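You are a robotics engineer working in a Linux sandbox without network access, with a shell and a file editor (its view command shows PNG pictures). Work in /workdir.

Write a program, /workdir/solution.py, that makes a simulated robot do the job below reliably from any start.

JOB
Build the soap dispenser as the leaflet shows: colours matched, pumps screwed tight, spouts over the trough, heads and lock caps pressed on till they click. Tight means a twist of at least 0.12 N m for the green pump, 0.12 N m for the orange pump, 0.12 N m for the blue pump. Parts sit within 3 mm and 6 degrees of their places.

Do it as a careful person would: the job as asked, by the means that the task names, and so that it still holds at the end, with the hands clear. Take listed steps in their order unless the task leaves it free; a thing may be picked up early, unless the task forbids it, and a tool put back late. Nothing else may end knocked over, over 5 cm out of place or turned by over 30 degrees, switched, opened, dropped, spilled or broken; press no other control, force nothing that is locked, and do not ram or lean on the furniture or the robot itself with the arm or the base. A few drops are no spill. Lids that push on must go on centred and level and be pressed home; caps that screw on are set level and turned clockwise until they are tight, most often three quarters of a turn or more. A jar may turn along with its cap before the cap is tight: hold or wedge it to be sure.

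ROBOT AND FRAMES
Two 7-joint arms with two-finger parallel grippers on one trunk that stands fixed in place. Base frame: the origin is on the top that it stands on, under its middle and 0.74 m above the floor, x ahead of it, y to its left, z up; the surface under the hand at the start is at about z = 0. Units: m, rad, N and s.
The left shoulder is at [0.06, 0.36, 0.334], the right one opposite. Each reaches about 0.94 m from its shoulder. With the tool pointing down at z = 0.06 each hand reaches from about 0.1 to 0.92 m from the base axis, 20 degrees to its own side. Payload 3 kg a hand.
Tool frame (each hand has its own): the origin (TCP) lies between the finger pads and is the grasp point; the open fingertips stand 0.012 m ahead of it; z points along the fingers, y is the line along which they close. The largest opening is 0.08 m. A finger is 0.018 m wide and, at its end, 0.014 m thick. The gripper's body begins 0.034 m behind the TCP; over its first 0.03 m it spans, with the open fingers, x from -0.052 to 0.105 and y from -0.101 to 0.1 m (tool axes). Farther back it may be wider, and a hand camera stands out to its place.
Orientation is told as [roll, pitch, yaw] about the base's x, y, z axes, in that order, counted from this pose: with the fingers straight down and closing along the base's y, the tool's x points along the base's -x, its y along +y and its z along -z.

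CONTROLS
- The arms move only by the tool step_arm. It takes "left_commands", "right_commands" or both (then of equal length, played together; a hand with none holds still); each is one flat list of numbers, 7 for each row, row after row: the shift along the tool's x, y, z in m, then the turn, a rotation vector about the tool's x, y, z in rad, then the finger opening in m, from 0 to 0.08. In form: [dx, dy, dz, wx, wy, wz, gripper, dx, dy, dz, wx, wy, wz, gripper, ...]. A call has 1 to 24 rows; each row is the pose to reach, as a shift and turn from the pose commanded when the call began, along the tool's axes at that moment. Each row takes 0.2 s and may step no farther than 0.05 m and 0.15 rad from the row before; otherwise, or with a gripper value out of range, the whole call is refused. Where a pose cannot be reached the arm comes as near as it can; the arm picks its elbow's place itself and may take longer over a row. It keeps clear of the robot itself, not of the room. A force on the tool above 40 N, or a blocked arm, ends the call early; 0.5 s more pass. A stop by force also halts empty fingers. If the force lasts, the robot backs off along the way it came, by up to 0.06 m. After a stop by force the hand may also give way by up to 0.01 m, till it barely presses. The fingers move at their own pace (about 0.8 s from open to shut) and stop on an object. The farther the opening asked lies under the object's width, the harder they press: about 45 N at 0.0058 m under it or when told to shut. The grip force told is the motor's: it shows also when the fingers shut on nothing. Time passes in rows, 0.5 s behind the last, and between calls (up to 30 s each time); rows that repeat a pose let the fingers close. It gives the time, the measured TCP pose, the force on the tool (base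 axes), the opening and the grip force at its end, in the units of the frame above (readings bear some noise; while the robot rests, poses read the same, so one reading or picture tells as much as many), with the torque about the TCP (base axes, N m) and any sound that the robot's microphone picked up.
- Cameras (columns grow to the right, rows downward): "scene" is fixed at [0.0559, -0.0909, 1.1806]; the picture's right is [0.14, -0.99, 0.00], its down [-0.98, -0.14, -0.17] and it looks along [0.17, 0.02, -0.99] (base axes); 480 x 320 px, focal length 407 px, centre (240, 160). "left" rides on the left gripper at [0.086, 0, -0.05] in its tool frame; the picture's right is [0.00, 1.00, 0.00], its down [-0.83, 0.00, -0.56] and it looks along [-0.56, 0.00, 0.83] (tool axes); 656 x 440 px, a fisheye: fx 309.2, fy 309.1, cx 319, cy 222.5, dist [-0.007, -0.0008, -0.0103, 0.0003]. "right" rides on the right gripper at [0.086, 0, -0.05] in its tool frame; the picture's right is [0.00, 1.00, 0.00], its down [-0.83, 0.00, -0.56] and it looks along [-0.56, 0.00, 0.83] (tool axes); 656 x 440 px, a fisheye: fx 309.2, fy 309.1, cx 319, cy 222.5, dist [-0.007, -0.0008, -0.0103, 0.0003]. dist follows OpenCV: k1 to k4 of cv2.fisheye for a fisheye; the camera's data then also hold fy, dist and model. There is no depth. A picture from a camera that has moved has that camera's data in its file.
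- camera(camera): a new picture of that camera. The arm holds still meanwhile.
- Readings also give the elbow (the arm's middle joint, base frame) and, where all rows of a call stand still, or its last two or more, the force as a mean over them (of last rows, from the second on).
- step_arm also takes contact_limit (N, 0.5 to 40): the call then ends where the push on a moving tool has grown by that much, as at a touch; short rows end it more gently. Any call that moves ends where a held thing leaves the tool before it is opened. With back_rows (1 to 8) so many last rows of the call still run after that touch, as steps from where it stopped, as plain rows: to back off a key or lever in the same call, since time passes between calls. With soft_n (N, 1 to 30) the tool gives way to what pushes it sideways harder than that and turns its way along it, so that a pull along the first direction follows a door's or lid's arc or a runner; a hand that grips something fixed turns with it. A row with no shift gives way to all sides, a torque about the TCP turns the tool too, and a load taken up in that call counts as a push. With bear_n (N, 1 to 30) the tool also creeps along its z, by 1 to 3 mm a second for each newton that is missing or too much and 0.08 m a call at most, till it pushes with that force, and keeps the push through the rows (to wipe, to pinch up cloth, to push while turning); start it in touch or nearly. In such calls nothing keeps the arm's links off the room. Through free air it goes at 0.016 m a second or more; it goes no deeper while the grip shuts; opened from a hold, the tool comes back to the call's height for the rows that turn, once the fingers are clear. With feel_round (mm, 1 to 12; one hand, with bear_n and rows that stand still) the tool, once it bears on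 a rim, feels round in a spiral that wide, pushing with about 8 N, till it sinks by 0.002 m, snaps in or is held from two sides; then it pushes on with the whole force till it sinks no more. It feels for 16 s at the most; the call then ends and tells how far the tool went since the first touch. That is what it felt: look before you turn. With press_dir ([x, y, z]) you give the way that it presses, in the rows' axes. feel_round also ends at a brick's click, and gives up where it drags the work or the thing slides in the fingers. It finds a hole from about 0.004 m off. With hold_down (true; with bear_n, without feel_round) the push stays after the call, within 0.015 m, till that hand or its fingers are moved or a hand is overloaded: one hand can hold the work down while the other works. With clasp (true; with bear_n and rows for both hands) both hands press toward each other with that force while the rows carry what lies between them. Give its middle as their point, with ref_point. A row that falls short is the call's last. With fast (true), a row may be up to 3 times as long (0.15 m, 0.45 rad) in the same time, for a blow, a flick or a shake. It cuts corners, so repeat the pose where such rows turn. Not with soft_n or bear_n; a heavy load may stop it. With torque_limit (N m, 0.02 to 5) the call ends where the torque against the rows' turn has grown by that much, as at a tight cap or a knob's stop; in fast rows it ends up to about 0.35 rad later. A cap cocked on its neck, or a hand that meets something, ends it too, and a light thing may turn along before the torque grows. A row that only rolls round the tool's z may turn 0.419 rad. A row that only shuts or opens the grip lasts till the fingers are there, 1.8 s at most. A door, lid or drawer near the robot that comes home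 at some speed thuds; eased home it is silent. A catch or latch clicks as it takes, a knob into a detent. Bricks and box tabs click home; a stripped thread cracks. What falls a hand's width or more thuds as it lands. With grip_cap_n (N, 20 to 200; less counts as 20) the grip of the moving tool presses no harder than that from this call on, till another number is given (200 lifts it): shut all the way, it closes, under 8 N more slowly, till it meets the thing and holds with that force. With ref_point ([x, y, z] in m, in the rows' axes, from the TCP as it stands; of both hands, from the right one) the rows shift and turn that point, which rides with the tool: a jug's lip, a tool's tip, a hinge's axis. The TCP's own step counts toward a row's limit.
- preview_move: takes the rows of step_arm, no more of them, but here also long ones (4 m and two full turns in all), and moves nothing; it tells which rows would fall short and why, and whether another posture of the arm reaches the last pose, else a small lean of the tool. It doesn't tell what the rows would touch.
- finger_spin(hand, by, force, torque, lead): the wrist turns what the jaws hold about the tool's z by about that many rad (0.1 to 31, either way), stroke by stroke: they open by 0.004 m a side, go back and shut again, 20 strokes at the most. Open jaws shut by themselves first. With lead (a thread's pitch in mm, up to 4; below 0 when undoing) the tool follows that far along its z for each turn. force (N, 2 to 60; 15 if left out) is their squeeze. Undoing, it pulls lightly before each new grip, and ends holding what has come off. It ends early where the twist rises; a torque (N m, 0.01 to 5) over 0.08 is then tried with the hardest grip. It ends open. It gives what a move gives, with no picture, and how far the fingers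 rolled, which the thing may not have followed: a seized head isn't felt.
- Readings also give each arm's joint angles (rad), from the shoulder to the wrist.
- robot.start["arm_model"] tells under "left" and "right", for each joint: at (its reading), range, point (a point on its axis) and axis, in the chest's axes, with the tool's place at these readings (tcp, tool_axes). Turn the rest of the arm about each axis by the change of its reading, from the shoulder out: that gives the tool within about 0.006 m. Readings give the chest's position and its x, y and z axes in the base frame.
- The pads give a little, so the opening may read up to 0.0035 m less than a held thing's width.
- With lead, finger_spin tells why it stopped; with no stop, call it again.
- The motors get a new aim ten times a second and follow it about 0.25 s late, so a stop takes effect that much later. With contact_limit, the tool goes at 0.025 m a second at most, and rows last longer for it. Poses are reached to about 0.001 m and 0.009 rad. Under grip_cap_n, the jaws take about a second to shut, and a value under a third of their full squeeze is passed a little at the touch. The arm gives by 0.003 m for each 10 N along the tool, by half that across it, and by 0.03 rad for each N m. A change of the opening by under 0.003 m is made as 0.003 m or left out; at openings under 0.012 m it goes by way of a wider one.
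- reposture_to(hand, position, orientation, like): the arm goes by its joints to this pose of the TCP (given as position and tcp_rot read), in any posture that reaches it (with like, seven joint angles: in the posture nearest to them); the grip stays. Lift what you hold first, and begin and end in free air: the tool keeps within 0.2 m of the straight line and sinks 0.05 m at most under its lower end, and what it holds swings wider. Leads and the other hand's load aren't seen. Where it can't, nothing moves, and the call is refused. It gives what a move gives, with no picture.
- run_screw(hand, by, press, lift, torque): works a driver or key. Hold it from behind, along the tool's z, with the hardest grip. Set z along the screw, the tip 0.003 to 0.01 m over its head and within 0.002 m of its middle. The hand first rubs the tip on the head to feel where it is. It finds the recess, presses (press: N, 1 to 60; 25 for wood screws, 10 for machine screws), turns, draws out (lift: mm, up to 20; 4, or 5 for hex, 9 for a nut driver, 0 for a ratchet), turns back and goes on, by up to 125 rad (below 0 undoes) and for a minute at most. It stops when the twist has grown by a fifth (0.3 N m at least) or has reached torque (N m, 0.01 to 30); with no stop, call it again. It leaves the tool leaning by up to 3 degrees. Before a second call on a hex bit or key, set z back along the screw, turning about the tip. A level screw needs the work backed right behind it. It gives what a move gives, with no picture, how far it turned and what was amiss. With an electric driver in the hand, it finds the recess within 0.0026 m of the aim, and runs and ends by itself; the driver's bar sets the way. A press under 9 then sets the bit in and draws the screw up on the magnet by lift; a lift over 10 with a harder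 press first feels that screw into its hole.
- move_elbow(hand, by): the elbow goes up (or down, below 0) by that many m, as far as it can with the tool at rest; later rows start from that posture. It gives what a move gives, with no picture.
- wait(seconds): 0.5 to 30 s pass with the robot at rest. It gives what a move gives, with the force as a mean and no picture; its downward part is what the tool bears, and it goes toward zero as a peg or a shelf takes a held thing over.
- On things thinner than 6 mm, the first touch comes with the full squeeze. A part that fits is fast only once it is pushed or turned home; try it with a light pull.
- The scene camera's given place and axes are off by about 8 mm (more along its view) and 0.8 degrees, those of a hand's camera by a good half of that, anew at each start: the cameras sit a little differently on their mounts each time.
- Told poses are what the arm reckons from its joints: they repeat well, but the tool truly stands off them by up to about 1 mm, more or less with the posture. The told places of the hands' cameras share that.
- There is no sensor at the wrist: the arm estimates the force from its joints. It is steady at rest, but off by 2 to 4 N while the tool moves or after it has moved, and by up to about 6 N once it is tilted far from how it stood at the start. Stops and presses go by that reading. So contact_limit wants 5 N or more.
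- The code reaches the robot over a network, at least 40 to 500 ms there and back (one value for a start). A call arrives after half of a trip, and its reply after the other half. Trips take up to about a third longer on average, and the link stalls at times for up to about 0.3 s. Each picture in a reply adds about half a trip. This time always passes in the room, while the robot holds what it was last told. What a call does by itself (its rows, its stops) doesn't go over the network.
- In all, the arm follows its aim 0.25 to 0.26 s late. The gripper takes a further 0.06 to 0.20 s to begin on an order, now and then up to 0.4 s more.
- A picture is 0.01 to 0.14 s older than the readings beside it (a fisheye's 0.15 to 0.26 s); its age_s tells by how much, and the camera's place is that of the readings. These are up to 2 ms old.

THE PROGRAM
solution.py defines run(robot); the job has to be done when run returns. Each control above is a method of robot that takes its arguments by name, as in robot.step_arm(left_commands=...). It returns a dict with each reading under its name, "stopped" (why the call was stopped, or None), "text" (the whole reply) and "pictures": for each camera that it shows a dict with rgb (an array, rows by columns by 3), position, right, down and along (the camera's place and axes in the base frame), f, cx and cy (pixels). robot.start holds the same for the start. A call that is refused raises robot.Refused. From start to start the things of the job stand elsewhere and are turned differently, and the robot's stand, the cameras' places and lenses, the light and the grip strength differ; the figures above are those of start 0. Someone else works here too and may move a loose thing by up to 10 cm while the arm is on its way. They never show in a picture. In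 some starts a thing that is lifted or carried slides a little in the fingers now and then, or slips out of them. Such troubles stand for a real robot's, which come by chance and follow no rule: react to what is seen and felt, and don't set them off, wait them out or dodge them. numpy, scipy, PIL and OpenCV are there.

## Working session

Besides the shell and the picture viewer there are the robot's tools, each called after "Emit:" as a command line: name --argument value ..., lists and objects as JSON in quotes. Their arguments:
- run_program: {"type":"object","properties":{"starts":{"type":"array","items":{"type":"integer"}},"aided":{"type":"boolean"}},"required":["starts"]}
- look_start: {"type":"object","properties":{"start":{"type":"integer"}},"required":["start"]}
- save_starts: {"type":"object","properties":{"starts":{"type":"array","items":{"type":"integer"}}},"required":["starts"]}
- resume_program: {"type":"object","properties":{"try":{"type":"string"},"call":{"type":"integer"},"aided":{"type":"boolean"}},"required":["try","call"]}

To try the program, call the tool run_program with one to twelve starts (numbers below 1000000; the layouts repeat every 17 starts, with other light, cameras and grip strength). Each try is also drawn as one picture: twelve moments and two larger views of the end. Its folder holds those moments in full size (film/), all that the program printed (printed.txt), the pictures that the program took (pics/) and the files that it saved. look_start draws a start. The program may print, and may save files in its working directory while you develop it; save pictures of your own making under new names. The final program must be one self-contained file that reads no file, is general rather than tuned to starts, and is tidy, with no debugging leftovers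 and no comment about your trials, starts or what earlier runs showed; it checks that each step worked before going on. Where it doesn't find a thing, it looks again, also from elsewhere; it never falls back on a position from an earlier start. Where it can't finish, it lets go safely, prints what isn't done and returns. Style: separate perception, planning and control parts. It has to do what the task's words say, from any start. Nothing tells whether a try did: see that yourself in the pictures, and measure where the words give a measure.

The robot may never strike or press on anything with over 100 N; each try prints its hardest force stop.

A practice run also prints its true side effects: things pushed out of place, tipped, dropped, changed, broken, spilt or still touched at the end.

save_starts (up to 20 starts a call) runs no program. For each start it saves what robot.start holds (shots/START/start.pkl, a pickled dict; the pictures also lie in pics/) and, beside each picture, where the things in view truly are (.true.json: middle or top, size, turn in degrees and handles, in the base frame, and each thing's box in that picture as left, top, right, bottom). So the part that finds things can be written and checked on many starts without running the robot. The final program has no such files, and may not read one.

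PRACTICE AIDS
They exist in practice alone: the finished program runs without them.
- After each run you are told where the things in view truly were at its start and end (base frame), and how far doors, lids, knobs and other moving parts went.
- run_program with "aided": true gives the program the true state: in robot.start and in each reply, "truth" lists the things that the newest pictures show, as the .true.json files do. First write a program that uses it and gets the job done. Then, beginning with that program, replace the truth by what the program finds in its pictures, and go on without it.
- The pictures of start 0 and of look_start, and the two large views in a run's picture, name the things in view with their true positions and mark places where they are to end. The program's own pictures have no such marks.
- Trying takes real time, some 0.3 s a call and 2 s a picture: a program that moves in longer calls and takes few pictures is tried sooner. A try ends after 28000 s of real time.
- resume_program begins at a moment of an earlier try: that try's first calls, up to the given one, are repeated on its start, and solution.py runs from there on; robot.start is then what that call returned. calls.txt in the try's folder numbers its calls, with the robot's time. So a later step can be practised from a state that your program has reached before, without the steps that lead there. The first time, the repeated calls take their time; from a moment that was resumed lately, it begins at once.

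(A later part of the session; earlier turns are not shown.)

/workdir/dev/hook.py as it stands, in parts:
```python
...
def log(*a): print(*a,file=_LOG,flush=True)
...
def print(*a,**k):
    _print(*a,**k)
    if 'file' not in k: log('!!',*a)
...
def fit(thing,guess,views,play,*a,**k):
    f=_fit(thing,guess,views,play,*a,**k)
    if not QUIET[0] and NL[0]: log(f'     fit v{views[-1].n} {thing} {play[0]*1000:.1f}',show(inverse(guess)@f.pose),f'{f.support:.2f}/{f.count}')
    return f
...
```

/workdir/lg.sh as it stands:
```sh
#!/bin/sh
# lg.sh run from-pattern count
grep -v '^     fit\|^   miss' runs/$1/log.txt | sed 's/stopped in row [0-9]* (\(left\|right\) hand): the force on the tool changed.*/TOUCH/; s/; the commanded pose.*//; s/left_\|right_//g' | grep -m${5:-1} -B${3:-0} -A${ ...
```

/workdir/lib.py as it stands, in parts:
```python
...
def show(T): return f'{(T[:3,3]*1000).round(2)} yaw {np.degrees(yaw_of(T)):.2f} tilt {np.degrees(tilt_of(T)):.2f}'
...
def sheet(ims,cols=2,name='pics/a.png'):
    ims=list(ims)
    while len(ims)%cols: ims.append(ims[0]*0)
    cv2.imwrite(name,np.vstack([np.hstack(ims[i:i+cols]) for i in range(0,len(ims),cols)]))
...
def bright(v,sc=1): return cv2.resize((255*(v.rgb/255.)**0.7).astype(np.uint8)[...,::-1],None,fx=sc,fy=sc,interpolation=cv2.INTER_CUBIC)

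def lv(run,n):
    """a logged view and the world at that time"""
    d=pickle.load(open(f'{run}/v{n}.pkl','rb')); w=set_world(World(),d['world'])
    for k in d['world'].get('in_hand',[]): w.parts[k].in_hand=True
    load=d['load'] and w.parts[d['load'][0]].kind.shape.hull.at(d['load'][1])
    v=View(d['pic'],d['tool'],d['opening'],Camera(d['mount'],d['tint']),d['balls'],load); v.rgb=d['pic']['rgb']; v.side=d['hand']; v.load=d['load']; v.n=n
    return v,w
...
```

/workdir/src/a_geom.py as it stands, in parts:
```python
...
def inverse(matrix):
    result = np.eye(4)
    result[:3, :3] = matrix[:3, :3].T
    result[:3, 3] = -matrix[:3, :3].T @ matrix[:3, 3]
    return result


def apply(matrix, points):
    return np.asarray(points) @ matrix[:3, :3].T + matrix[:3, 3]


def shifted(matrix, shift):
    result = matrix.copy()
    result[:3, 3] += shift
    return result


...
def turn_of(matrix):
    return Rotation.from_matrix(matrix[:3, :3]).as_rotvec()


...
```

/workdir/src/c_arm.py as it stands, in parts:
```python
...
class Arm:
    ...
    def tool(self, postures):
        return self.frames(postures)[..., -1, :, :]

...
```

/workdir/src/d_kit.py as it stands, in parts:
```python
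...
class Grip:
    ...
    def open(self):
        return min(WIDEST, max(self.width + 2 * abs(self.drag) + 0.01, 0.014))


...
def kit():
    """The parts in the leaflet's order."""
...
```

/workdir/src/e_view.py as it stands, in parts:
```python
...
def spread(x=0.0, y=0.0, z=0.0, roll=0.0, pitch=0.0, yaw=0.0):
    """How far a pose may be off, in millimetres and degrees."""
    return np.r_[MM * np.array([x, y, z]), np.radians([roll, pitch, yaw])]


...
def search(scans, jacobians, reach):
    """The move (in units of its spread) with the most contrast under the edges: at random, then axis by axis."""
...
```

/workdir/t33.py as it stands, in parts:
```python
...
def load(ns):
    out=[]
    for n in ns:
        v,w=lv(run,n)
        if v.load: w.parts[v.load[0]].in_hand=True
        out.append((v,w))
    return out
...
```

View /workdir/pics/a.png

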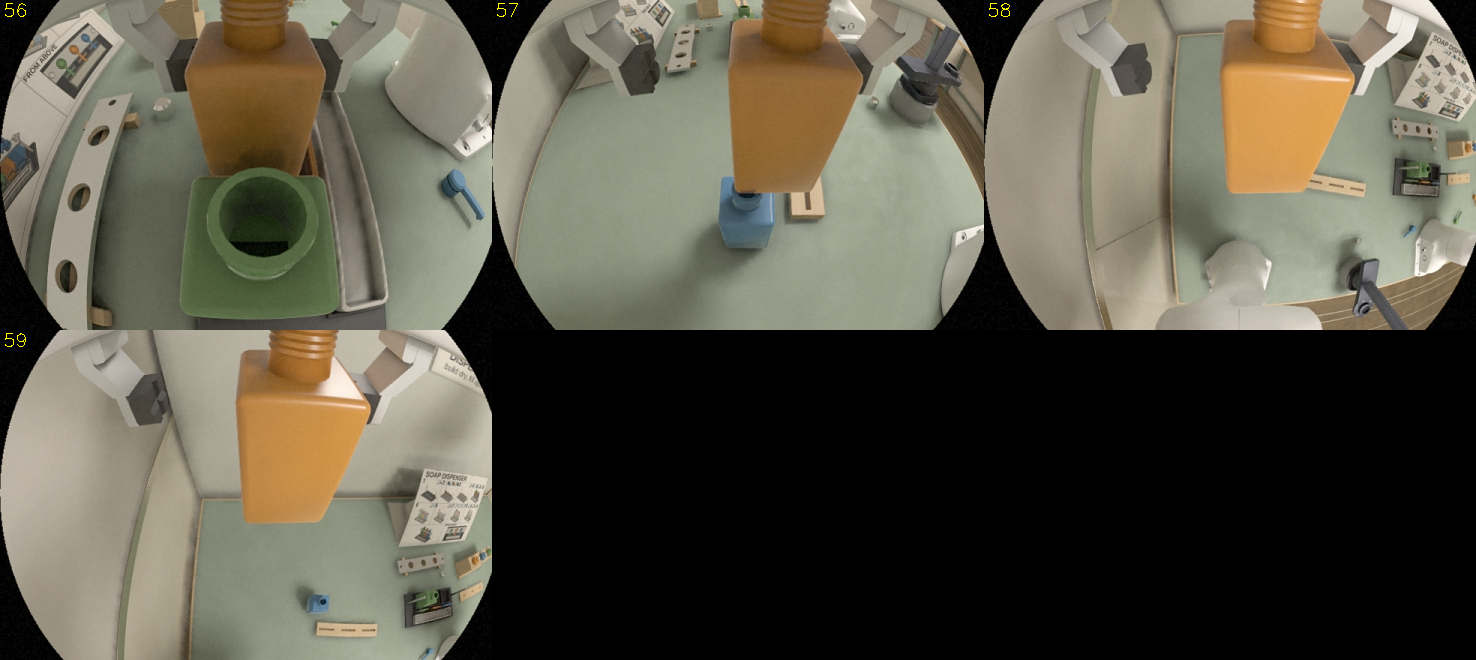

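```bash
cd /workdir && cat > t43.py <<'E'
from lib import *
run='runs/029_start42'
v0,w=lv(run,56); held=v0.load[1]; print('held',show(held))
ims=[]
for n in (56,57,59):
    v,w=lv(run,n); p=w.parts[5]; p.in_hand=True
    v.hand=v.hand[-1:]
    g=shifted(held,(0,0 if n==56 else -0.02,0))
    best=max((fit(p,v.tool@shifted(held,(0,y,0)),[v],spread(3,3,3,2,2,2)) for y in((0,) if n==56 else (-0.02,0.02))),key=lambda f:f.support)
    H=inverse(v.tool)@best.pose; print(n,(H[:3,3]*1000).round(1),np.degrees(turn_of(inverse(held)@H)).round(1),best.support, (apply(H,[(0,0,0.07)])*1000).round(1))
    im=bright(v,2)[::-1,::-1]; ims.append(im[:400,300:1200].copy())
sheet(ims,2)
E
python t43.py; grep -h -A3 "take .* bottle" runs/029_start*/log.txt | head -0; for r in runs/029_start*; do echo $r $(grep -A12 "take .* bottle" $r/log.txt | grep "took" | cut -c16-); done; grep -h -o "gripper_force: [0-9.]*" runs/029_start*/log.txt | sort | uniq -c | sort -k3 -n | awk '{printf "%s ",$3}'
```

```text
held [-1.88  0.48 75.94] yaw 179.95 tilt 179.61
56 [-2.9  0.6 75.7] [-0.  -1.1  0.1] 0.3603137707707326 [[-1.8  0.2  5.7]]
57 [ -1.8 -16.2  75.1] [ 0.3 -0.5 -2.4] 0.4971960073332401 [[ -1.4 -17.    5.1]]
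59 [ -1.9 -16.7  75.3] [-0.4 -0.7 -1.5] 0.6147430561800149 [[ -1.3 -16.7   5.3]]
runs/029_start34
runs/029_start35
runs/029_start36 0.046 0.0457 0.046
runs/029_start37
runs/029_start38 0.0459 0.0459 0.0459
runs/029_start39 0.046 0.046 0.0456
runs/029_start40
runs/029_start41 0.0462 0.046 0.0226 0.0462
runs/029_start42 0.046 0.0457 0.046
runs/029_start43 0.046 0.046 0.046
runs/029_start44 0.046 0.046 0.046
runs/029_start45
0.0 0.1 31.8 32.1 37.4 37.5 38.0 38.3 42.2 42.4 42.9 43.8 44.0 44.1 44.4 47.5 47.6 48.2 48.3 
```

View /workdir/pics/a.png

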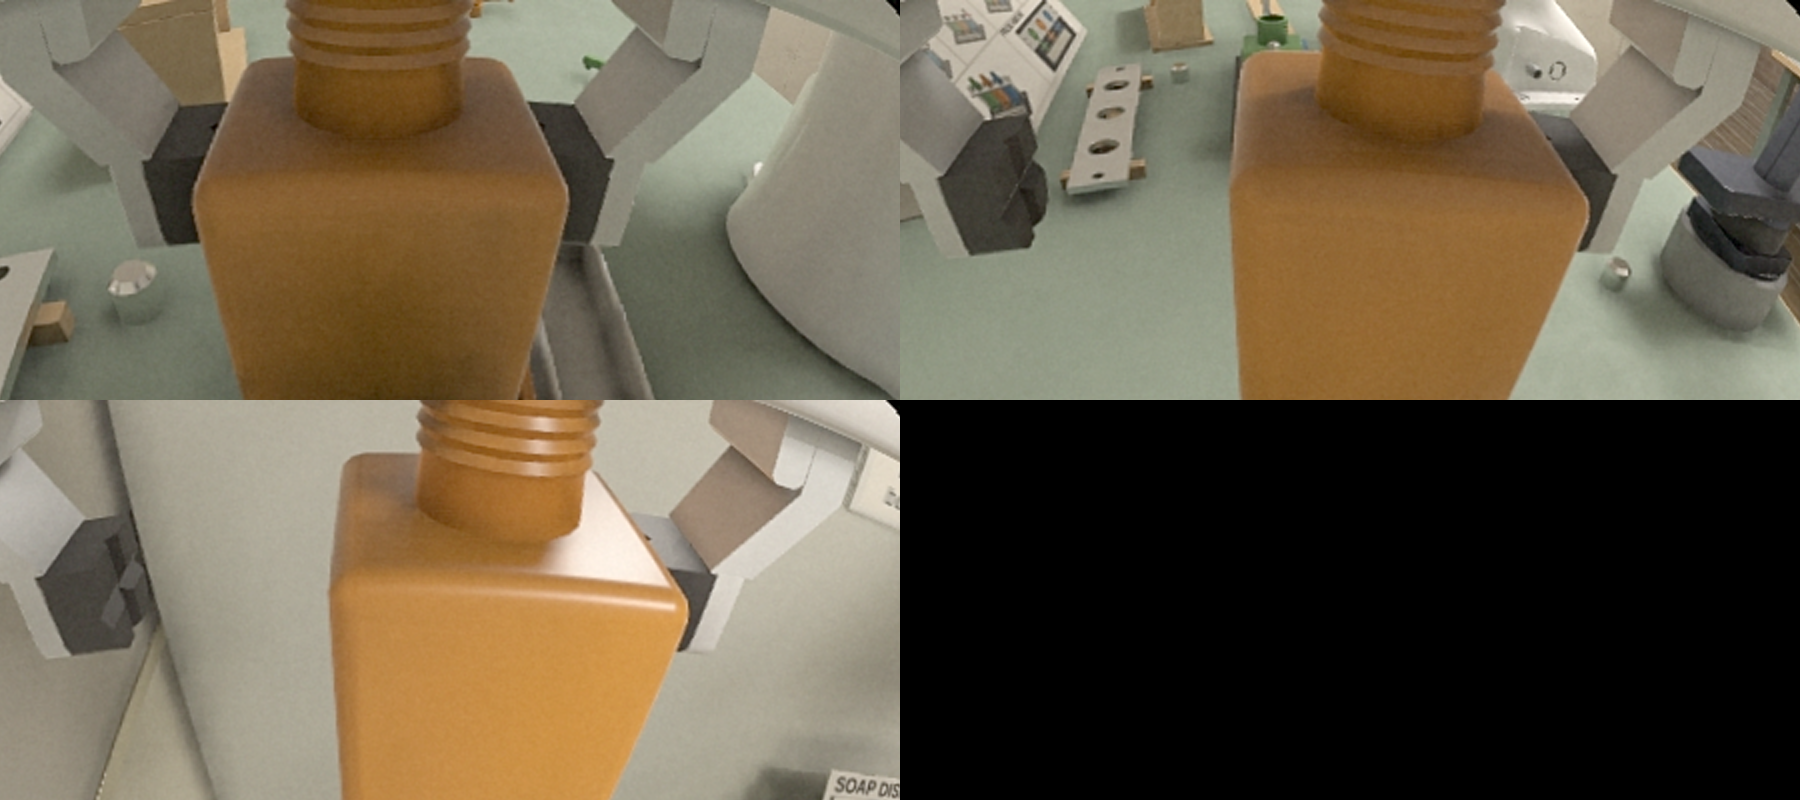

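```bash
cd /workdir && for s in 34 35 40 41 43; do echo "--- $s"; W=170 ./lg.sh 029_start$s "left the tool" 7 6; done
```

```text
--- 34
     t=345.2 z=45.7 F=[ 0.5 -0.9  2.1] Tz=-0.01 w=0.003  stopped in row 5 (right hand): it sank and bears again, or is held from two sides
     feel: clock: 345.2 position: [0.3808, 0.3601, 0.6556] tcp_rot: [0.002, -0.001, 0.0] contact_force: [1.2, -0.2, -0.8] mean force: [0.91, -0.06, -0.69] torque: [0.11, 
   seated [-1.2 1.0 0.1|-0.7 -0.3 0.0] fast=False
== t=349.7 cpu=71 take blue name plate right grip#3 0.6+0.3+0.3 
       blue name plate True T[-1.4, -0.1, -1.1] yaw-0.1 tilt0/0
       blue name plate True T[-1.5, -0.4, -1.0] yaw0.1 tilt0/0
   took True w=0.003
     t=378.0 z=184.9 F=[0.2 0.9 1.6] Tz=-0.08 w=0.0 thud stopped (right hand): the held thing left the tool
!! blue name plate: the right arm was stopped on its way: stopped (right hand): the held thing left the tool
   ** v48 blue name plate [0.267 0.259 0.022] -> [0.289 0.069 0.002] yaw -103.0->130.0 tilt 90
locate 2 12 doubt ['blue name plate'] moved ['blue name plate[287.4 69.8 0.7|0.0 0.0 129.7]']
locate 3 14 doubt ['blue name plate'] moved ['blue name plate[279.0 62.2 0.4|0.0 0.0 130.3]']
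locate 4 16 doubt ['blue name plate'] moved []
== t=486.6 cpu=108 take blue name plate left grip#0 0.0+0.3+0.2 
--- 35
       green name plate True T[0.1, -0.3, 0.1] yaw-0.5 tilt0/0
       green name plate True T[0.1, -0.1, -0.0] yaw-0.3 tilt0/0
   took True w=0.043
   ** v45 dispenser stand [0.262 0.3   0.054] -> [0.24  0.301 0.054] yaw -90.0->-81.0 tilt 0
   hand v45 before T[-0.0, 0.5, 0.6] yaw-0.2 tilt3/0 after T[-0.0, 1.1, 0.3] yaw-0.1 tilt3/1 d=[-0.0 -0.8 0.3|-0.6 0.1 -0.1]
!! green name plate: the stand is not where it was
   REFUSED left from [0.815, 0.113, -0.932, -2.841, -2.766, 3.393, 0.303] to [0.611, -0.015, -0.699, -2.606, -2.074, 2.782, 0.424] other [0.0, -0.55, -0.0, -1.75, -0.0, 1
     t=385.5 z=258.5 F=[0.4 0.1 2.1] Tz=0.15 w=0.0 thud stopped (left hand): the held thing left the tool
!! a view is left out: the left arm was stopped on its way: stopped (left hand): the held thing left the tool
locate 3 11 doubt [] moved ['stand[240.5 301.6 0.8|0.0 0.0 -81.0]', 'blue bottle[350.5 579.6 -0.7|0.0 0.0 45.6]']
!! green name plate: there is no room to set the green name plate down
locate 4 12 doubt ['green name plate'] moved ['green name plate[502.9 742.6 0.2|0.0 0.0 96.3]']
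locate 5 14 doubt ['orange bottle', 'green name plate'] moved []
locate 6 18 doubt ['green name plate'] moved []
--- 40
       blue name plate True T[1.5, 0.2, -2.1] yaw-0.7 tilt0/0
   took True w=0.003
   REFUSED left from [-0.756, -1.066, 0.948, -2.88, 0.976, 1.908, 3.323] to [-1.493, -1.456, 1.357, -2.973, 1.341, 1.648, 4.262] other [0.0, -0.56, -0.0, -1.76, 0.0, 1.2,
   REFUSED left from [-1.094, -1.211, 1.129, -2.934, 1.131, 1.83, 3.815] to [-1.493, -1.456, 1.357, -2.973, 1.341, 1.648, 4.262] other [0.0, -0.56, -0.0, -1.76, 0.0, 1.2,
   REFUSED left from [-1.094, -1.211, 1.129, -2.934, 1.131, 1.83, 3.815] to [-1.293, -1.334, 1.243, -2.954, 1.236, 1.739, 4.039] other [0.0, -0.56, -0.0, -1.76, 0.0, 1.2,
!! blue name plate: the left arm refuses its path: it found no way there; nothing moved
locate 2 12 doubt ['orange bottle', 'blue bottle'] moved ['lock cap[115.9 469.4 -0.0|0.0 0.0 0.0]']
     t=433.0 z=230.2 F=[ 0.6  0.7 -1.2] Tz=-0.03 w=0.0  stopped (left hand): the held thing left the tool
!! a view is left out: the left arm was stopped on its way: stopped (left hand): the held thing left the tool
locate 3 15 doubt [] moved []
   REFUSED left from [-0.695, -0.976, 0.705, -2.749, 1.105, 1.8, 4.227] to [-1.5, -1.468, 1.362, -2.971, 1.348, 1.637, 4.257] other [0.0, -0.55, -0.0, -1.75, -0.0, 1.2, 0
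   REFUSED left from [-1.134, -1.278, 1.054, -2.857, 1.257, 1.662, 4.227] to [-1.5, -1.468, 1.362, -2.971, 1.348, 1.637, 4.257] other [0.0, -0.55, -0.0, -1.75, -0.0, 1.2,
   REFUSED left from [-1.292, -1.304, 1.189, -2.918, 1.271, 1.714, 4.258] to [-1.5, -1.468, 1.362, -2.971, 1.348, 1.637, 4.257] other [0.0, -0.55, -0.0, -1.75, -0.0, 1.2,
!! blue name plate: the left arm refuses its path: it found no way there; nothing moved
--- 41
cal 8 0.84 [0.0 -0.0 7.4|0.3 -0.1 0.2]
cal 8 0.8 [-1.9 -3.1 3.6|-0.0 -0.0 -0.2]
locate 1 12 doubt [] moved []
== t=155.6 cpu=56 take lock bar left grip#0 0.0+0.3+0.3 RELAY [580.0 340.0 0.0|0.0 0.0 -45.0]
       lock bar True T[-1.0, -0.1, -1.2] yaw-0.3 tilt0/0
       lock bar True T[-0.9, 0.2, -1.1] yaw-0.3 tilt0/0
   took True w=0.0452
     t=211.0 z=362.5 F=[-1.6  0.  -1.7] Tz=-0.08 w=0.0027 thud stopped (left hand): the held thing left the tool
!! green name plate: the left arm was stopped on its way: stopped (left hand): the held thing left the tool
   ** v35 lock bar [ 0.415 -0.134  0.015] -> [0.721 0.253 0.119] yaw -90.0->-30.0 tilt 111
locate 2 12 doubt ['lock bar'] moved ['bar rest[102.5 -2.6 0.0|0.0 0.0 75.4]', 'lock bar[102.5 -2.6 12.1|0.0 0.0 75.4]']
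locate 3 14 doubt ['lock bar'] moved []
locate 4 16 doubt ['lock bar'] moved ['lock bar[115.6 -5.3 1.2|0.0 0.0 75.3]']
== t=312.2 cpu=87 take trough left grip#-1 4.0+0.4+0.6 RELAY [540.0 340.0 0.0|0.0 0.0 -45.0]
--- 43
cal 8 0.84 [2.2 0.1 1.2|-0.0 0.0 0.3]
cal 8 0.79 [-0.7 4.4 -2.6|-0.4 -0.4 -0.6]
locate 1 12 doubt [] moved []
== t=162.4 cpu=58 take lock bar left grip#2 0.3+0.5+0.6 RELAY [140.0 735.0 0.0|0.0 0.0 45.0]
       lock bar True T[-0.8, 0.4, -0.9] yaw-0.3 tilt0/0
       lock bar True T[-0.7, 0.3, -0.6] yaw-0.3 tilt0/0
   took True w=0.0453
     t=219.1 z=163.8 F=[ 0.3  0.2 -0.3] Tz=-0.22 w=0.0 thud stopped (left hand): the held thing left the tool
!! green name plate: the left arm was stopped on its way: stopped (left hand): the held thing left the tool
   ** v35 lock bar [0.455 0.248 0.015] -> [0.45  0.475 0.003] yaw -86.0->-62.0 tilt 0
locate 2 12 doubt ['orange bottle'] moved ['leaflet[539.0 200.3 3.2|46.7 -51.2 -85.6]', 'lock bar[449.8 475.2 1.1|0.0 0.0 118.0]']
locate 3 14 doubt [] moved []
== t=300.3 cpu=73 take green name plate left grip#29 2.3+1.7+1.0 
       green name plate True T[0.1, 0.7, 0.0] yaw-0.6 tilt0/0
```

```bash
cd /workdir && W=190 ./lg.sh 029_start44 "left the tool" 7 8; W=190 ./lg.sh 029_start44 "take lock bar" 0 75 | tail -62
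```

```text
cal 8 0.86 [3.5 1.7 -0.5|0.1 -0.1 0.2]
cal 8 0.84 [5.3 -3.4 -3.3|-0.2 0.6 0.1]
locate 1 12 doubt [] moved ['leaflet[542.5 -148.8 1.0|48.1 -47.4 -80.5]']
== t=156.8 cpu=55 take lock bar left grip#0 0.0+0.3+0.3 RELAY [540.0 290.0 0.0|0.0 0.0 -45.0]
       lock bar True T[-1.1, -0.3, -1.4] yaw-0.2 tilt0/0
       lock bar True T[-1.0, -0.3, -1.3] yaw-0.2 tilt0/0
   took True w=0.0452
     t=211.9 z=305.4 F=[1.7 1.6 1.5] Tz=-0.18 w=0.0012 thud stopped (left hand): the held thing left the tool
!! green name plate: the left arm was stopped on its way: stopped (left hand): the held thing left the tool
   ** v35 lock bar [ 0.461 -0.153  0.015] -> [0.553 0.164 0.003] yaw -98.0->-110.0 tilt 0
locate 2 12 doubt [] moved ['lock bar[554.4 165.2 0.7|0.0 0.0 70.1]']
== t=262.9 cpu=66 take green name plate right grip#0 0.0+0.2+0.3 
       green name plate True T[-0.3, 0.2, -0.5] yaw-0.3 tilt0/0
       green name plate True T[-0.2, 0.3, -0.5] yaw0.1 tilt0/0
   took True w=0.0032
   hand v49 before T[0.2, 0.5, -0.4] yaw0.2 tilt0/0 after T[0.0, 0.4, -0.5] yaw0.3 tilt0/0 d=[0.2 0.1 0.1|0.1 -0.0 -0.1]
   hand v50 before T[0.5, 0.1, 0.0] yaw0.3 tilt0/0 after T[0.7, 0.2, 0.2] yaw0.1 tilt0/0 d=[-0.1 -0.0 -0.1|0.0 -0.1 0.2]
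       stand True T[0.6, -0.2, 0.7] yaw0.1 tilt0/0
     t=304.6 z=44.9 F=[-1.3  1.5  2.6] Tz=-0.16 w=0.0032  TOUCH
   touch [0.2 0.3 0.3|-0.0 -0.0 -0.0]
   seated [0.2 0.3 0.3|-0.0 -0.0 -0.0] fast=False
== t=309.0 cpu=70 take orange name plate right grip#0 0.0+0.5+0.3 
       orange name plate True T[0.8, 0.1, -0.6] yaw-0.3 tilt0/0
       orange name plate True T[0.5, 0.1, -0.8] yaw-0.2 tilt0/0
   took True w=0.0032
   hand v53 before T[-0.3, 0.1, -0.1] yaw0.0 tilt0/0 after T[-1.8, 0.3, 1.9] yaw-0.0 tilt0/1 d=[1.7 -0.4 -2.0|-0.6 -0.7 0.0]
       stand True T[0.7, -0.2, 0.9] yaw0.1 tilt0/0
   hand v54 before T[-1.5, -0.0, 1.4] yaw-0.0 tilt1/0 after T[-1.5, -0.1, 1.4] yaw-0.1 tilt1/0 d=[0.0 0.1 0.0|0.2 0.0 0.1]
       stand True T[0.8, -0.3, 0.6] yaw0.1 tilt0/0
     t=343.6 z=45.0 F=[-1.2 -0.3  3.3] Tz=0.01 w=0.0032  TOUCH
   touch [0.3 -0.2 -1.4|0.1 0.0 0.2]
   seated [0.3 -0.2 -1.4|0.1 0.0 0.2] fast=False
== t=347.9 cpu=77 take blue name plate left grip#2 0.3+1.8+0.1 
       blue name plate True T[1.4, 0.2, -0.8] yaw-0.6 tilt0/0
       blue name plate True T[1.2, 0.1, -0.8] yaw-0.3 tilt0/0
   took True w=0.0032
   REFUSED left from [-2.077, 0.22, 1.072, -2.824, 2.709, 3.606, 1.195] to [-1.466, -0.063, 0.65, -2.444, 1.824, 3.077, 1.104] other [0.0, -0.55, -0.0, -1.75, 0.0, 1.2, 0.79] it found no way
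   hand v57 before T[2.8, 0.1, -5.1] yaw0.4 tilt1/0 after T[-0.3, 0.2, -0.8] yaw0.1 tilt1/4 d=[4.3 -0.1 -4.3|-0.1 -4.2 0.2]
       stand True T[1.0, 0.5, 0.4] yaw-0.2 tilt0/0
   hand v58 before T[-0.0, 0.7, -0.2] yaw-0.2 tilt3/0 after T[0.0, 0.9, -0.3] yaw-0.4 tilt3/0 d=[-0.1 -0.2 0.0|-0.1 0.1 0.2]
       stand True T[1.2, 0.5, -0.0] yaw-0.3 tilt0/0
     t=395.6 z=53.0 F=[-0.7 -1.7  1.8] Tz=-0.07 w=0.0028  TOUCH
   touch [0.6 -0.2 0.9|0.0 -0.2 0.1]
   seated [0.6 -0.2 0.9|0.0 -0.2 0.1] fast=False
== t=399.8 cpu=84 take trough left grip#37 1.3+1.0+0.1 
       trough True T[0.3, 0.3, 0.4] yaw-0.7 tilt0/0
       trough True T[0.4, 0.5, 0.3] yaw-0.7 tilt0/0
   took True w=0.002
   REFUSED left from [-0.241, -0.077, -0.188, -2.677, 2.766, 3.542, 1.796] to [-0.584, 0.086, -0.111, -2.435, 1.869, 3.084, 1.573] other [0.0, -0.55, -0.0, -1.75, 0.0, 1.2, 0.79] it found no
   hand v61 before T[0.0, -0.1, 0.1] yaw0.0 tilt0/0 after T[0.1, 0.1, -0.1] yaw-0.3 tilt0/0 d=[-0.1 -0.2 0.2|0.0 0.0 0.3]
       stand True T[1.3, 0.1, -0.7] yaw-0.3 tilt0/0
   hand v62 before T[-0.1, -0.3, -0.1] yaw-0.3 tilt0/0 after T[-0.1, -0.2, -0.2] yaw-0.3 tilt0/0 d=[0.0 -0.1 0.2|0.0 -0.0 0.0]
       stand True T[1.2, 0.6, -1.2] yaw-0.4 tilt0/0
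     t=445.1 z=30.2 F=[-0.1  0.1  1.8] Tz=0.07 w=0.002  TOUCH
   touch [0.2 -0.1 -1.5|-0.2 0.1 -0.0]
   seated [0.2 -0.1 -1.5|-0.2 0.1 -0.0] fast=False
== t=449.4 cpu=88 take green bottle left grip#0 0.0+0.2+0.1 
       green bottle True T[0.2, -0.1, -0.0] yaw-0.3 tilt0/0
       green bottle True T[0.6, 0.3, 0.1] yaw0.0 tilt0/0
   took True w=0.046
   hand v65 before T[-0.9, 0.0, 0.3] yaw-0.2 tilt0/0 after T[-1.0, 0.1, 1.2] yaw-0.2 tilt0/0 d=[0.3 -0.1 -0.8|0.0 -0.4 -0.0]
       stand True T[0.7, 0.1, -0.6] yaw-0.3 tilt0/0
   hand v66 before T[-0.6, -0.1, 0.9] yaw-0.3 tilt0/0 after T[-0.5, -0.2, 0.9] yaw-0.3 tilt0/0 d=[-0.0 0.2 -0.1|0.1 -0.0 -0.0]
       stand True T[0.6, 0.0, -0.1] yaw-0.5 tilt0/0
   touch [0.9 0.3 -1.8|0.0 -0.2 -0.1]
   seated [0.9 0.3 -1.8|0.0 -0.2 -0.1] fast=False
== t=485.9 cpu=92 take orange bottle left grip#0 0.0+0.1+0.1 
       orange bottle True T[-1.1, -0.2, -0.4] yaw-0.5 tilt0/0
       orange bottle True T[-0.9, -0.2, -0.3] yaw-0.3 tilt0/0
   took True w=0.046
   hand v69 before T[0.8, -0.4, 0.1] yaw-0.5 tilt0/0 after T[-0.4, -0.4, 1.4] yaw-0.6 tilt0/1 d=[1.6 -0.4 -1.3|-0.3 -0.4 0.1]
       stand True T[1.5, 0.5, -0.3] yaw-0.4 tilt0/0
   hand v70 before T[-0.6, 0.0, 0.9] yaw-0.6 tilt0/0 after T[-0.9, -0.0, 1.1] yaw-0.4 tilt0/0 d=[0.4 0.3 -0.2|0.3 -0.2 -0.2]
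       stand True T[0.7, 1.2, 0.5] yaw-0.3 tilt0/0
     t=518.3 z=84.2 F=[ 0.5 -2.1  1.5] Tz=-0.13 w=0.046  TOUCH
   touch [1.1 0.6 -1.4|0.2 -0.3 -0.1]
   seated [1.1 0.6 -1.4|0.2 -0.3 -0.1] fast=False
== t=523.2 cpu=96 take blue bottle left grip#0 0.0+0.2+0.1 
```

```bash
cd /workdir && cat > sl.py <<'E'
import re,sys,glob
for f in sorted(glob.glob(f'runs/{sys.argv[1]}_start*/log.txt')):
    out=[];cur=''
    for l in open(f):
        m=re.match(r'== t=([\d.]+) .* take (.*?) (left|right) grip#(-?\d+)',l)
        if m: cur=m[2].replace('name ','').replace('lock ','').replace('pump head','head').split()[-1]+'#'+m[4]; first=True
        if 'took True' in l: out.append(cur)
        m=re.search(r'hand v(\d+) before T\[(.*?)\] yaw(\S+) tilt(\d+)/(\d+)',l)
        if m:
            t=[float(x) for x in m[2].split(',')]
            if max(map(abs,t))>2.6 or abs(int(m[4])-int(m[5]))>2: out[-1]+=f'(v{m[1]} {t} tilt{m[4]}/{m[5]})'
        if 'left the tool' in l and l.startswith('     t='): out[-1]+=' DROP@'+l.split()[0][2:]+l.split()[1]
    print(f.split('start')[1][:-8],' '.join(out))
E
python sl.py 029; grep -n "" runs/029_start44/calls.txt | sed -n '108,128p' | cut -c1-170
```

```text
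34 bar#0 plate#3(v41 [0.2, 0.3, -2.8] tilt0/0) plate#0 plate#3 DROP@378.0z=184.9 head#115(v134 [-9.1, -1.7, 0.8] tilt4/0)(v135 [-9.5, -2.3, 0.7] tilt4/0)
35 bar#0 plate#2(v41 [0.0, -0.3, -0.3] tilt3/0) plate#27(v45 [-0.0, 0.5, 0.6] tilt3/0) DROP@385.5z=258.5 head#0
36 bar#0 plate#0 plate#0(v45 [-0.8, -0.4, 3.4] tilt1/0) plate#29 trough#9 bottle#4 bottle#0 bottle#0 bar#0 cap#0(v73 [-25.1, -252.8, -155.6] tilt0/0)(v74 [-25.6, -252.4, -114.3] tilt0/0) cap#2 pump#2 pump#0
37 
38 plate#1(v39 [1.3, -0.3, -2.9] tilt0/0) DROP@283.4z=120.5 plate#0(v55 [-1.2, -0.6, 0.8] tilt3/0) plate#0(v58 [2.2, 0.4, -4.0] tilt0/0) plate#2(v62 [2.7, 0.1, -3.0] tilt0/0)(v63 [-1.2, -0.2, -0.0] tilt3/0) trough#9 bottle#0 bottle#0 bottle#0 bar#72 bar#1(v118 [0.5, -0.7, -0.5] tilt6/0) cap#1(v123 [95.4, -136.4, -155.9] tilt0/0) cap#4 pump#1 pump#0 pump#0 head#54 head#10 head#9
39 plate#0 plate#1(v46 [0.4, -1.4, 0.9] tilt4/0) plate#29 trough#12(v53 [0.1, 0.1, -4.6] tilt0/0)(v54 [-0.2, 1.2, -4.2] tilt1/0) DROP@486.2z=251.4 trough#0(v102 [1.5, -0.2, -4.9] tilt0/0)(v120 [0.8, -0.5, -3.0] tilt0/0) bottle#0 bottle#0 bottle#0
40 bar#54 plate#2(v39 [1.6, -0.4, -2.7] tilt1/0) plate#0 plate#0 DROP@433.0z=230.2
41 bar#0 DROP@211.0z=362.5 trough#-1 plate#0 plate#1 plate#3 trough#0 bottle#0 bottle#0 bottle#29 bottle#0 head#9 head#38
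42 plate#0(v36 [3.4, -0.0, -3.8] tilt2/0) plate#0 plate#3 trough#28 bottle#0 bottle#0 bottle#1 bar#0 cap#22(v85 [42.8, 369.2, -134.5] tilt0/0)(v86 [30.9, 368.9, -8.2] tilt0/0) cap#0(v108 [18.5, 213.4, -153.7] tilt0/0)(v109 [18.4, 212.8, -111.4] tilt0/0) cap#5 pump#1 pump#3 pump#3 head#0 head#3
43 bar#2 DROP@219.1z=163.8 plate#29 plate#3 plate#0(v76 [-1.2, -0.3, 1.9] tilt5/0) trough#20 bottle#0 bottle#3 bottle#0 bar#0 cap#3 cap#3(v105 [-129.2, 196.3, -55.3] tilt0/0)(v106 [-113.5, 195.2, -15.5] tilt0/0) pump#0 pump#0 pump#0 head#0 head#64 head#9(v134 [-0.9, 0.4, -4.3] tilt14/0)(v135 [-0.5, -0.0, -5.3] tilt15/0)
44 bar#0 DROP@211.9z=305.4 plate#0 plate#0 plate#2(v57 [2.8, 0.1, -5.1] tilt1/0)(v58 [-0.0, 0.7, -0.2] tilt3/0) trough#37 bottle#0 bottle#0 bottle#0 bar#0 DROP@617.0z=291.7 bar#0(v121 [1.1, 0.1, -0.1] tilt7/0) DROP@904.3z=208.5 head#9
45 
108:108 144.1 s camera
109:109 146.7 s reposture_to
110:110 147.8 s wait
111:111 147.8 s camera
112:112 150.1 s reposture_to
113:113 151.2 s wait
114:114 151.2 s camera
115:115 153.2 s reposture_to
116:116 155.7 s reposture_to
117:117 156.8 s wait
118:118 156.8 s camera
119:119 189.2 s reposture_to
120:120 191.4 s reposture_to
121:121 193.1 s reposture_to
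122:122 195.4 s reposture_to
123:123 196.9 s step_arm
124:124 198.0 s wait
125:125 198.1 s camera
126:126 199.3 s step_arm
127:127 203.0 s step_arm
128:128 204.1 s wait
```

```bash
cd /workdir && cat > t44.py <<'E'
from lib import *
import re
def truths(run):
    times={}; n=0
    for l in open(f'{run}/calls.txt'):
        if 'camera' in l: n+=1; times[n]=float(l.split()[1])
    last=None
    for n in sorted(times):
        try: d=pickle.load(open(f'{run}/v{n}.pkl','rb'))
        except FileNotFoundError: continue
        if not d['load']: last=None; continue
        p=kit()[d['load'][0]]
        for t in d['truth']:
            if t['name'].startswith(p.colour) and p.kind.name.split()[-1]==t['name'].split()[-1]:
                c=apply(inverse(d['tool']),t['centre'])*1000
                if np.linalg.norm(c)<120:
                    if last!=p.kind.name+p.colour: print('\n  ',p,end=': '); last=p.kind.name+p.colour
                    print(f"{times[n]:.0f}s({c[0]:.1f},{c[1]:.1f},{c[2]:.1f})",end=' ')
for s in sys.argv[2:]:
    print('\n',s,end=''); truths(f'runs/{sys.argv[1]}_start{s}')
E
python t44.py 029 35 38 39 40 44 | grep -v "bottle\|pump\|cap"
```

```text
 35
   lock bar: 228s(-1.4,0.2,11.4) 235s(-1.2,-0.3,11.5) 
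   green name plate: 282s(2.3,-0.4,21.4) 290s(2.7,-0.3,21.3) 
   green name plate: 357s(-0.9,0.0,18.6) 368s(-1.3,0.1,21.5) 370s(-0.8,0.0,21.7) 
   green name plate: 379s(-2.0,-0.7,23.9) 382s(-1.8,-0.3,23.7) 
 38
   green name plate: 280s(-6.3,-0.3,22.7) 
   green name plate: 385s(-0.1,-0.7,19.8) 393s(-0.7,-0.2,20.2) 
   orange name plate: 440s(-2.1,0.4,23.0) 448s(-2.5,0.6,22.3) 
   blue name plate: 487s(2.0,0.1,23.8) 494s(1.5,0.1,24.3) 
   trough: 538s(-0.4,-14.3,11.5) 546s(-0.6,-14.7,11.1) 
   lock bar: 711s(44.0,-0.5,12.3) 719s(43.7,-0.4,12.3) 
   lock bar: 899s(-2.3,0.4,13.5) 902s(-2.9,-0.0,13.7) 910s(-3.3,0.6,13.1) 933s(-2.8,0.4,12.4) 936s(-2.7,0.0,12.0) 
   lock bar: 949s(-2.8,-0.6,12.4) 954s(-2.6,-0.7,12.2) 
   lock bar: 1010s(-2.6,0.1,12.0) 1014s(-2.3,0.4,12.7) 1021s(-2.1,-0.1,12.6) 
 39
   green name plate: 305s(-1.4,-0.2,18.9) 312s(-1.9,-0.5,20.1) 
   orange name plate: 353s(-5.5,-0.9,20.4) 361s(-5.3,-1.2,20.1) 
   blue name plate: 407s(4.2,0.0,22.3) 415s(4.3,0.9,22.7) 
   trough: 462s(-6.7,-14.7,15.8) 470s(-7.1,-14.9,16.1) 
   trough: 691s(-0.4,14.5,10.9) 699s(-0.1,14.1,10.4) 708s(-0.5,13.7,10.3) 711s(0.2,14.0,10.8) 
   trough: 724s(-0.0,14.8,13.0) 729s(-0.4,14.8,13.7) 
   trough: 841s(-1.4,14.3,15.2) 848s(-0.8,14.5,15.3) 858s(-1.2,15.0,15.0) 860s(-1.1,14.0,15.1) 
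   trough: 873s(-1.7,14.7,15.6) 878s(-1.8,14.5,15.6) 
   trough: 974s(-1.8,14.0,18.0) 981s(-1.0,13.9,17.3) 
 40
   lock bar: 208s(-47.3,0.5,11.3) 216s(-46.7,1.0,11.8) 
   green name plate: 262s(3.0,-0.4,22.9) 267s(2.5,-1.0,22.6) 
   orange name plate: 308s(-1.5,-0.0,20.9) 314s(-2.0,-0.2,20.4) 
   blue name plate: 367s(-2.8,0.2,23.6) 370s(-3.0,0.2,22.9) 
   blue name plate: 378s(-2.9,0.0,23.3) 382s(-2.5,0.0,23.2) 387s(-2.5,-0.1,23.3) 391s(-2.7,0.3,23.5) 396s(-2.8,0.1,23.4) 
   blue name plate: 428s(-2.4,-0.2,23.1) 
 44
   green name plate: 294s(-0.7,0.5,18.9) 300s(-1.2,0.2,18.4) 
   orange name plate: 334s(0.5,0.1,18.4) 341s(0.2,-0.3,18.9) 
   blue name plate: 386s(2.9,0.1,26.1) 393s(2.5,0.7,25.6) 
   trough: 435s(41.9,14.5,20.6) 442s(42.1,14.1,20.7) 
   lock bar: 592s(-1.5,0.1,11.0) 595s(-1.7,-0.4,11.7) 602s(-2.0,-0.3,11.1) 
   lock bar: 758s(-1.2,-0.2,11.4) 761s(-1.7,0.5,10.9) 767s(-1.7,-0.1,11.2) 782s(-1.0,0.3,11.2) 784s(-1.1,0.3,10.5) 
   lock bar: 794s(-1.0,0.5,10.4) 799s(-1.2,0.3,10.7) 803s(-1.4,-0.2,10.8) 806s(-1.3,-0.2,11.1) 
   lock bar: 834s(-1.2,-0.1,10.4) 837s(-1.6,0.3,10.1) 843s(-1.4,0.5,10.6) 850s(-0.9,0.2,11.4) 853s(-0.9,-0.2,10.6) 
   lock bar: 863s(-1.6,-0.5,10.5) 867s(-1.1,-0.3,11.1) 872s(-1.5,0.2,10.6) 875s(-1.0,0.3,11.4) 
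```

```bash
cd /workdir && python t44.py 029 36 38 39 41 42 43 44 | grep  "bottle\|pump\|cap\|^ [0-9]" | sed 's/green\|orange\|blue//; s/pump head/head/' | awk '{printf "%s%s", ($1 ~ /^[0-9]+$/ ? "\n" : " |"), $0}' | sed 's/  */ /g; s/[0-9]*s(/(/g'; echo; python t44.py 029 34 36 41 42 43 | grep -v "bottle\|pump\|cap" | sed 's/green\|orange\|blue\|name\|lock//g' | awk '{printf "%s%s", ($1 ~ /^[0-9]+$/ ? "\n" : " |"), $0}' | sed 's/  */ /g; s/[0-9]*s(/(/g'
```

```text
 36 | bottle: (9.9,-0.1,22.9) (9.7,0.5,23.4) | bottle: (-0.6,-0.3,21.7) (-0.7,0.0,22.2) | bottle: (0.8,0.4,23.1) (0.8,-0.4,22.9) | lock cap: (0.9,0.0,7.4) (1.4,-0.7,6.6) | pump: (6.6,-0.7,28.6) (6.1,0.1,28.9) | pump: (0.1,0.3,29.5) (0.2,-0.1,29.5) 
 38 | bottle: (0.5,-0.0,23.3) (-0.1,-0.2,23.1) | bottle: (1.2,0.3,23.1) (1.1,-0.0,23.5) | bottle: (0.3,0.0,24.4) (0.5,0.1,23.5) | lock cap: (-2.4,-0.3,8.6) | lock cap: (2.8,0.2,7.3) (3.8,0.1,7.8) | pump: (-6.8,0.0,32.3) (-7.2,-0.4,31.9) | pump: (-1.2,-0.0,31.6) (-1.5,0.1,31.6) | pump: (-0.5,0.6,31.2) (-0.5,-0.6,30.6) | head: (-19.4,-8.0,8.4) (-19.1,-9.3,8.0) | head: (-21.9,1.9,2.4) (-21.6,2.2,2.6) | head: (-20.6,-0.4,4.2) (-20.5,-0.5,4.8) 
 39 | bottle: (0.8,-0.1,22.5) (0.2,-0.0,22.6) | bottle: (-0.0,-0.4,23.2) (0.3,-0.1,22.7) | bottle: (0.4,-0.2,23.3) (-0.2,-0.9,22.4) 
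 41 | bottle: (0.5,0.1,21.8) (-0.1,-0.3,22.3) | bottle: (-0.5,-0.2,23.6) (0.1,0.4,23.7) | bottle: (8.7,-0.3,46.8) (9.3,-0.5,46.7) | bottle: (-0.2,0.3,22.8) (0.4,-0.2,22.3) | head: (-20.2,-0.1,3.9) (-20.6,-0.2,4.8) | head: (18.5,-9.1,4.8) (18.8,-8.4,4.7) 
 42 | bottle: (-0.2,0.5,21.7) (0.1,0.7,22.6) | bottle: (-0.4,0.7,22.9) (-0.1,0.7,22.8) | bottle: (-4.6,-0.1,23.2) (-5.2,-0.0,22.8) | lock cap: (0.6,-0.4,5.4) (0.6,0.3,5.7) | lock cap: (-5.1,0.1,7.2) (-5.2,-0.0,7.0) | pump: (-6.9,-0.1,31.5) (-6.9,-0.6,30.5) | pump: (-13.9,-0.3,30.8) (-13.5,-0.1,30.4) | pump: (-13.8,-0.1,30.4) (-13.8,-0.0,30.5) | head: (18.5,-0.9,5.0) (19.0,-0.0,5.3) | head: (14.6,0.5,14.7) (14.9,0.1,15.3) 
 43 | bottle: (0.4,-0.3,21.8) (0.1,0.3,22.3) | bottle: (-11.3,0.5,24.2) (-10.9,-0.3,24.4) | bottle: (0.2,0.1,23.3) (-0.7,0.0,23.2) | lock cap: (-3.3,-0.0,7.0) (-3.5,-0.1,7.7) | pump: (-0.5,-0.3,30.3) (-1.1,-0.3,30.6) | pump: (-0.6,-0.1,31.2) (-0.8,-0.7,31.0) | pump: (-0.2,-0.0,29.9) (0.1,0.4,30.6) | head: (19.3,-0.2,4.4) (19.2,-0.2,5.3) | head: (-20.3,8.4,5.9) (-20.9,8.0,5.9) | head: (-20.7,0.1,4.9) (-21.0,-0.6,4.0) (-21.7,-0.5,4.8) 
 44 | bottle: (1.0,0.0,22.9) (0.7,-0.2,23.2) | bottle: (-0.8,-0.4,22.8) (-0.6,-0.0,23.3) | bottle: (-0.9,0.0,22.9) (0.2,-0.0,22.7) | head: (-21.2,0.0,5.1) (-21.3,-0.7,5.6) 
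 |
 34 | bar: (-0.9,0.6,11.2) (0.2,0.3,11.6) | plate: (-10.1,0.1,21.8) (-9.9,0.2,22.2) | plate: (-1.0,-0.3,20.1) (0.1,0.4,19.8) 
 36 | bar: (-2.6,-0.2,11.0) (-1.9,0.2,10.5) | plate: (-1.3,-0.1,19.2) (-1.2,0.0,19.3) | plate: (-2.5,-0.3,19.3) (-2.4,-0.4,19.0) | plate: (3.6,0.3,19.9) (4.1,0.4,19.8) | trough: (-0.5,-14.2,9.3) (-0.3,-14.6,9.8) | bar: (-1.8,0.2,10.4) (-1.6,0.4,10.8) (-2.1,-0.1,10.3) 
 41 | trough: (-15.1,93.3,11.7) (-15.0,94.0,11.0) | plate: (-1.7,0.0,20.5) (-1.5,-0.4,19.9) | plate: (-4.9,-0.2,20.7) (-5.3,0.1,21.2) | plate: (-10.1,-0.5,19.8) (-10.6,-0.6,20.0) | trough: (-0.6,14.5,9.6) (-0.7,14.9,9.9) 
 42 | plate: (-0.6,-0.2,19.3) (-1.3,0.0,19.5) | plate: (-0.4,0.7,18.1) (-0.5,0.1,18.9) | plate: (-9.5,-0.9,19.7) (-10.3,-0.9,20.5) | trough: (42.3,-14.7,20.2) (42.4,-15.5,20.1) | bar: (0.1,0.9,11.3) (-0.8,-0.0,11.3) (0.1,0.7,11.3) 
 43 | plate: (3.6,0.0,19.1) (3.4,-0.2,18.9) | plate: (-10.1,0.2,21.0) (-10.0,-0.3,20.4) | plate: (-1.9,0.4,20.6) (-1.7,-0.3,20.3) | trough: (-41.7,14.7,19.9) (-41.0,14.5,19.9) | bar: (-1.1,-0.2,9.9) (-1.8,-0.6,10.1) (-1.0,-0.2,10.4) 
```

```bash
cd /workdir && c(){ awk -v a=$2 -v b=$3 '$2>a && $2<b {printf "%s:%s ", int($2), substr($4,1,4)}' runs/029_start$1/calls.txt; echo; }; c 35 338 387; c 40 345 434; c 39 675 740; c 39 815 885;  c 39 955 985; W=150 ./lg.sh 029_start39 "take trough" 0 70 | grep -v "stand True\|feel:" | sed 's/ after.*//' | tail -52
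```

```text
338:wait 338:came 341:step 343:step 345:step 347:repo 349:repo 352:repo 356:repo 357:wait 357:came 359:step 360:repo 361:repo 363:repo 365:repo 367:repo 368:wait 368:came 369:repo 370:wait 370:came 371:repo 372:wait 372:came 374:repo 375:wait 375:came 377:repo 378:wait 379:came 380:repo 382:wait 382:came 383:repo 385:repo 
347:step 349:step 350:step 353:repo 355:repo 357:repo 358:repo 360:step 362:repo 365:repo 366:wait 367:came 368:repo 369:wait 369:came 370:repo 371:wait 372:came 373:repo 374:wait 374:came 377:repo 378:wait 378:came 380:repo 382:wait 382:came 383:repo 385:repo 386:wait 386:came 389:repo 390:wait 390:came 392:repo 394:repo 395:wait 395:came 397:repo 399:repo 401:repo 402:wait 402:came 406:repo 407:wait 407:came 409:repo 412:repo 413:wait 413:came 422:repo 424:repo 426:repo 427:wait 427:came 430:repo 433:repo 
676:step 680:step 681:wait 681:came 684:step 686:step 688:step 689:repo 691:wait 691:came 697:step 698:wait 698:came 700:step 702:step 704:repo 706:repo 708:wait 708:came 709:repo 710:wait 711:came 712:repo 713:wait 714:came 715:repo 716:wait 716:came 719:repo 722:repo 723:wait 723:came 727:repo 728:wait 728:came 731:repo 732:repo 734:repo 736:repo 737:wait 737:came 
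831:repo 834:repo 837:repo 839:repo 840:wait 840:came 846:step 847:wait 848:came 850:step 852:step 854:repo 856:repo 857:wait 857:came 859:repo 860:wait 860:came 861:repo 863:wait 863:came 864:repo 865:wait 866:came 869:repo 871:repo 872:wait 872:came 876:repo 877:wait 877:came 880:repo 882:repo 884:repo 
965:repo 968:repo 970:repo 972:repo 973:wait 973:came 979:step 980:wait 981:came 982:step 983:step 984:step 
     t=481.6 z=36.3 F=[ 1.4  0.7 -1.2] Tz=-0.16 w=0.0016  stopped in row 5 (right hand): it sank and bears again, or is held from two sides
!! trough: it does not go into its seat
     t=486.2 z=251.4 F=[-0.2  0.7 -0.9] Tz=-0.09 w=0.0 thud stopped (right hand): the held thing left the tool
!! a view is left out: the right arm was stopped on its way: stopped (right hand): the held thing left the tool
locate 4 10 doubt [] moved ['lock cap[160.9 87.8 0.1|0.0 0.0 0.0]']
!! trough: it has slipped out
locate 5 12 doubt ['orange bottle'] moved ['trough[369.8 -61.4 -0.4|0.0 0.0 116.4]']
locate 6 14 doubt ['orange bottle'] moved ['lock cap[393.8 -215.2 1.7|0.0 0.0 0.0]']
locate 7 16 doubt [] moved []
== t=656.8 cpu=146 take trough left grip#0 0.0+0.1+0.2 
       trough True T[0.4, 0.1, 0.0] yaw0.4 tilt0/0
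       trough True T[0.2, 0.2, -0.0] yaw0.4 tilt0/0
   took True w=0.002
   hand v84 before T[0.4, -0.2, -0.7] yaw-0.5 tilt0/0
   hand v85 before T[0.2, -0.5, -0.1] yaw0.1 tilt0/0
       stand False T[8.3, 0.2, -0.7] yaw-0.0 tilt0/0
!! trough: the stand is not where it was
locate 8 12 doubt ['orange bottle'] moved ['stand[203.9 -87.5 0.2|0.0 0.0 -61.0]', 'green name plate[163.6 -34.4 10.4|0.0 0.0 119.0]', 'orange name pl
locate 9 14 doubt ['orange bottle'] moved []
locate 10 16 doubt [] moved ['lock cap[159.8 88.1 0.3|0.0 0.0 0.0]']
   hand v102 before T[1.5, -0.2, -4.9] yaw0.0 tilt0/0
   hand v103 before T[-0.2, -0.1, -0.3] yaw-0.0 tilt0/0
       stand False T[5.8, -0.7, 0.3] yaw0.0 tilt0/0
!! trough: the stand is not where it was
locate 11 12 doubt ['orange bottle'] moved []
locate 12 14 doubt ['orange bottle'] moved ['lock cap[394.5 -215.2 0.4|0.0 0.0 0.0]']
locate 13 16 doubt [] moved []
   hand v120 before T[0.8, -0.5, -3.0] yaw-0.1 tilt0/0
   hand v121 before T[-0.5, -0.5, -1.4] yaw0.1 tilt1/0
     t=987.0 z=36.8 F=[-2.3  2.3  2.8] Tz=-0.14 w=0.0016  TOUCH
   touch [0.8 -0.1 1.4|0.4 -0.2 0.1]
   seated [0.8 -0.1 1.4|0.4 -0.2 0.1] fast=False
== t=992.0 cpu=213 take green bottle left grip#0 0.0+0.4+0.1 
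       green bottle True T[0.1, -0.4, 0.8] yaw-0.7 tilt0/0
       green bottle True T[0.0, -0.8, 0.9] yaw-0.6 tilt0/0
   took True w=0.046
   hand v124 before T[-1.2, -0.1, 0.6] yaw-0.3 tilt0/0
   hand v125 before T[-0.5, -0.1, 0.5] yaw-0.4 tilt1/0
     t=1033.4 z=83.3 F=[-1.9  0.5  0.4] Tz=-0.29 w=0.046  TOUCH
   touch [0.3 -0.1 -0.9|0.1 -0.0 -0.3]
   seated [0.3 -0.1 -0.9|0.1 -0.0 -0.3] fast=False
== t=1038.2 cpu=215 take orange bottle left grip#0 0.0+0.2+0.1 
       orange bottle True T[0.1, -0.5, -0.4] yaw1.0 tilt0/0
       orange bottle True T[-0.2, -0.3, -0.0] yaw0.9 tilt0/0
   took True w=0.046
   hand v128 before T[-0.2, -0.4, -0.2] yaw0.7 tilt0/0
   hand v129 before T[-0.8, -0.2, 0.8] yaw0.5 tilt1/0
     t=1072.8 z=83.7 F=[-0.7  0.   2.2] Tz=-0.10 w=0.046  TOUCH
   touch [1.0 0.4 -1.1|0.1 -0.4 0.0]
   seated [1.0 0.4 -1.1|0.1 -0.4 0.0] fast=False
== t=1077.6 cpu=217 take blue bottle left grip#0 0.0+0.1+0.1 
       blue bottle True T[-0.1, -0.0, 0.3] yaw-0.4 tilt0/0
```

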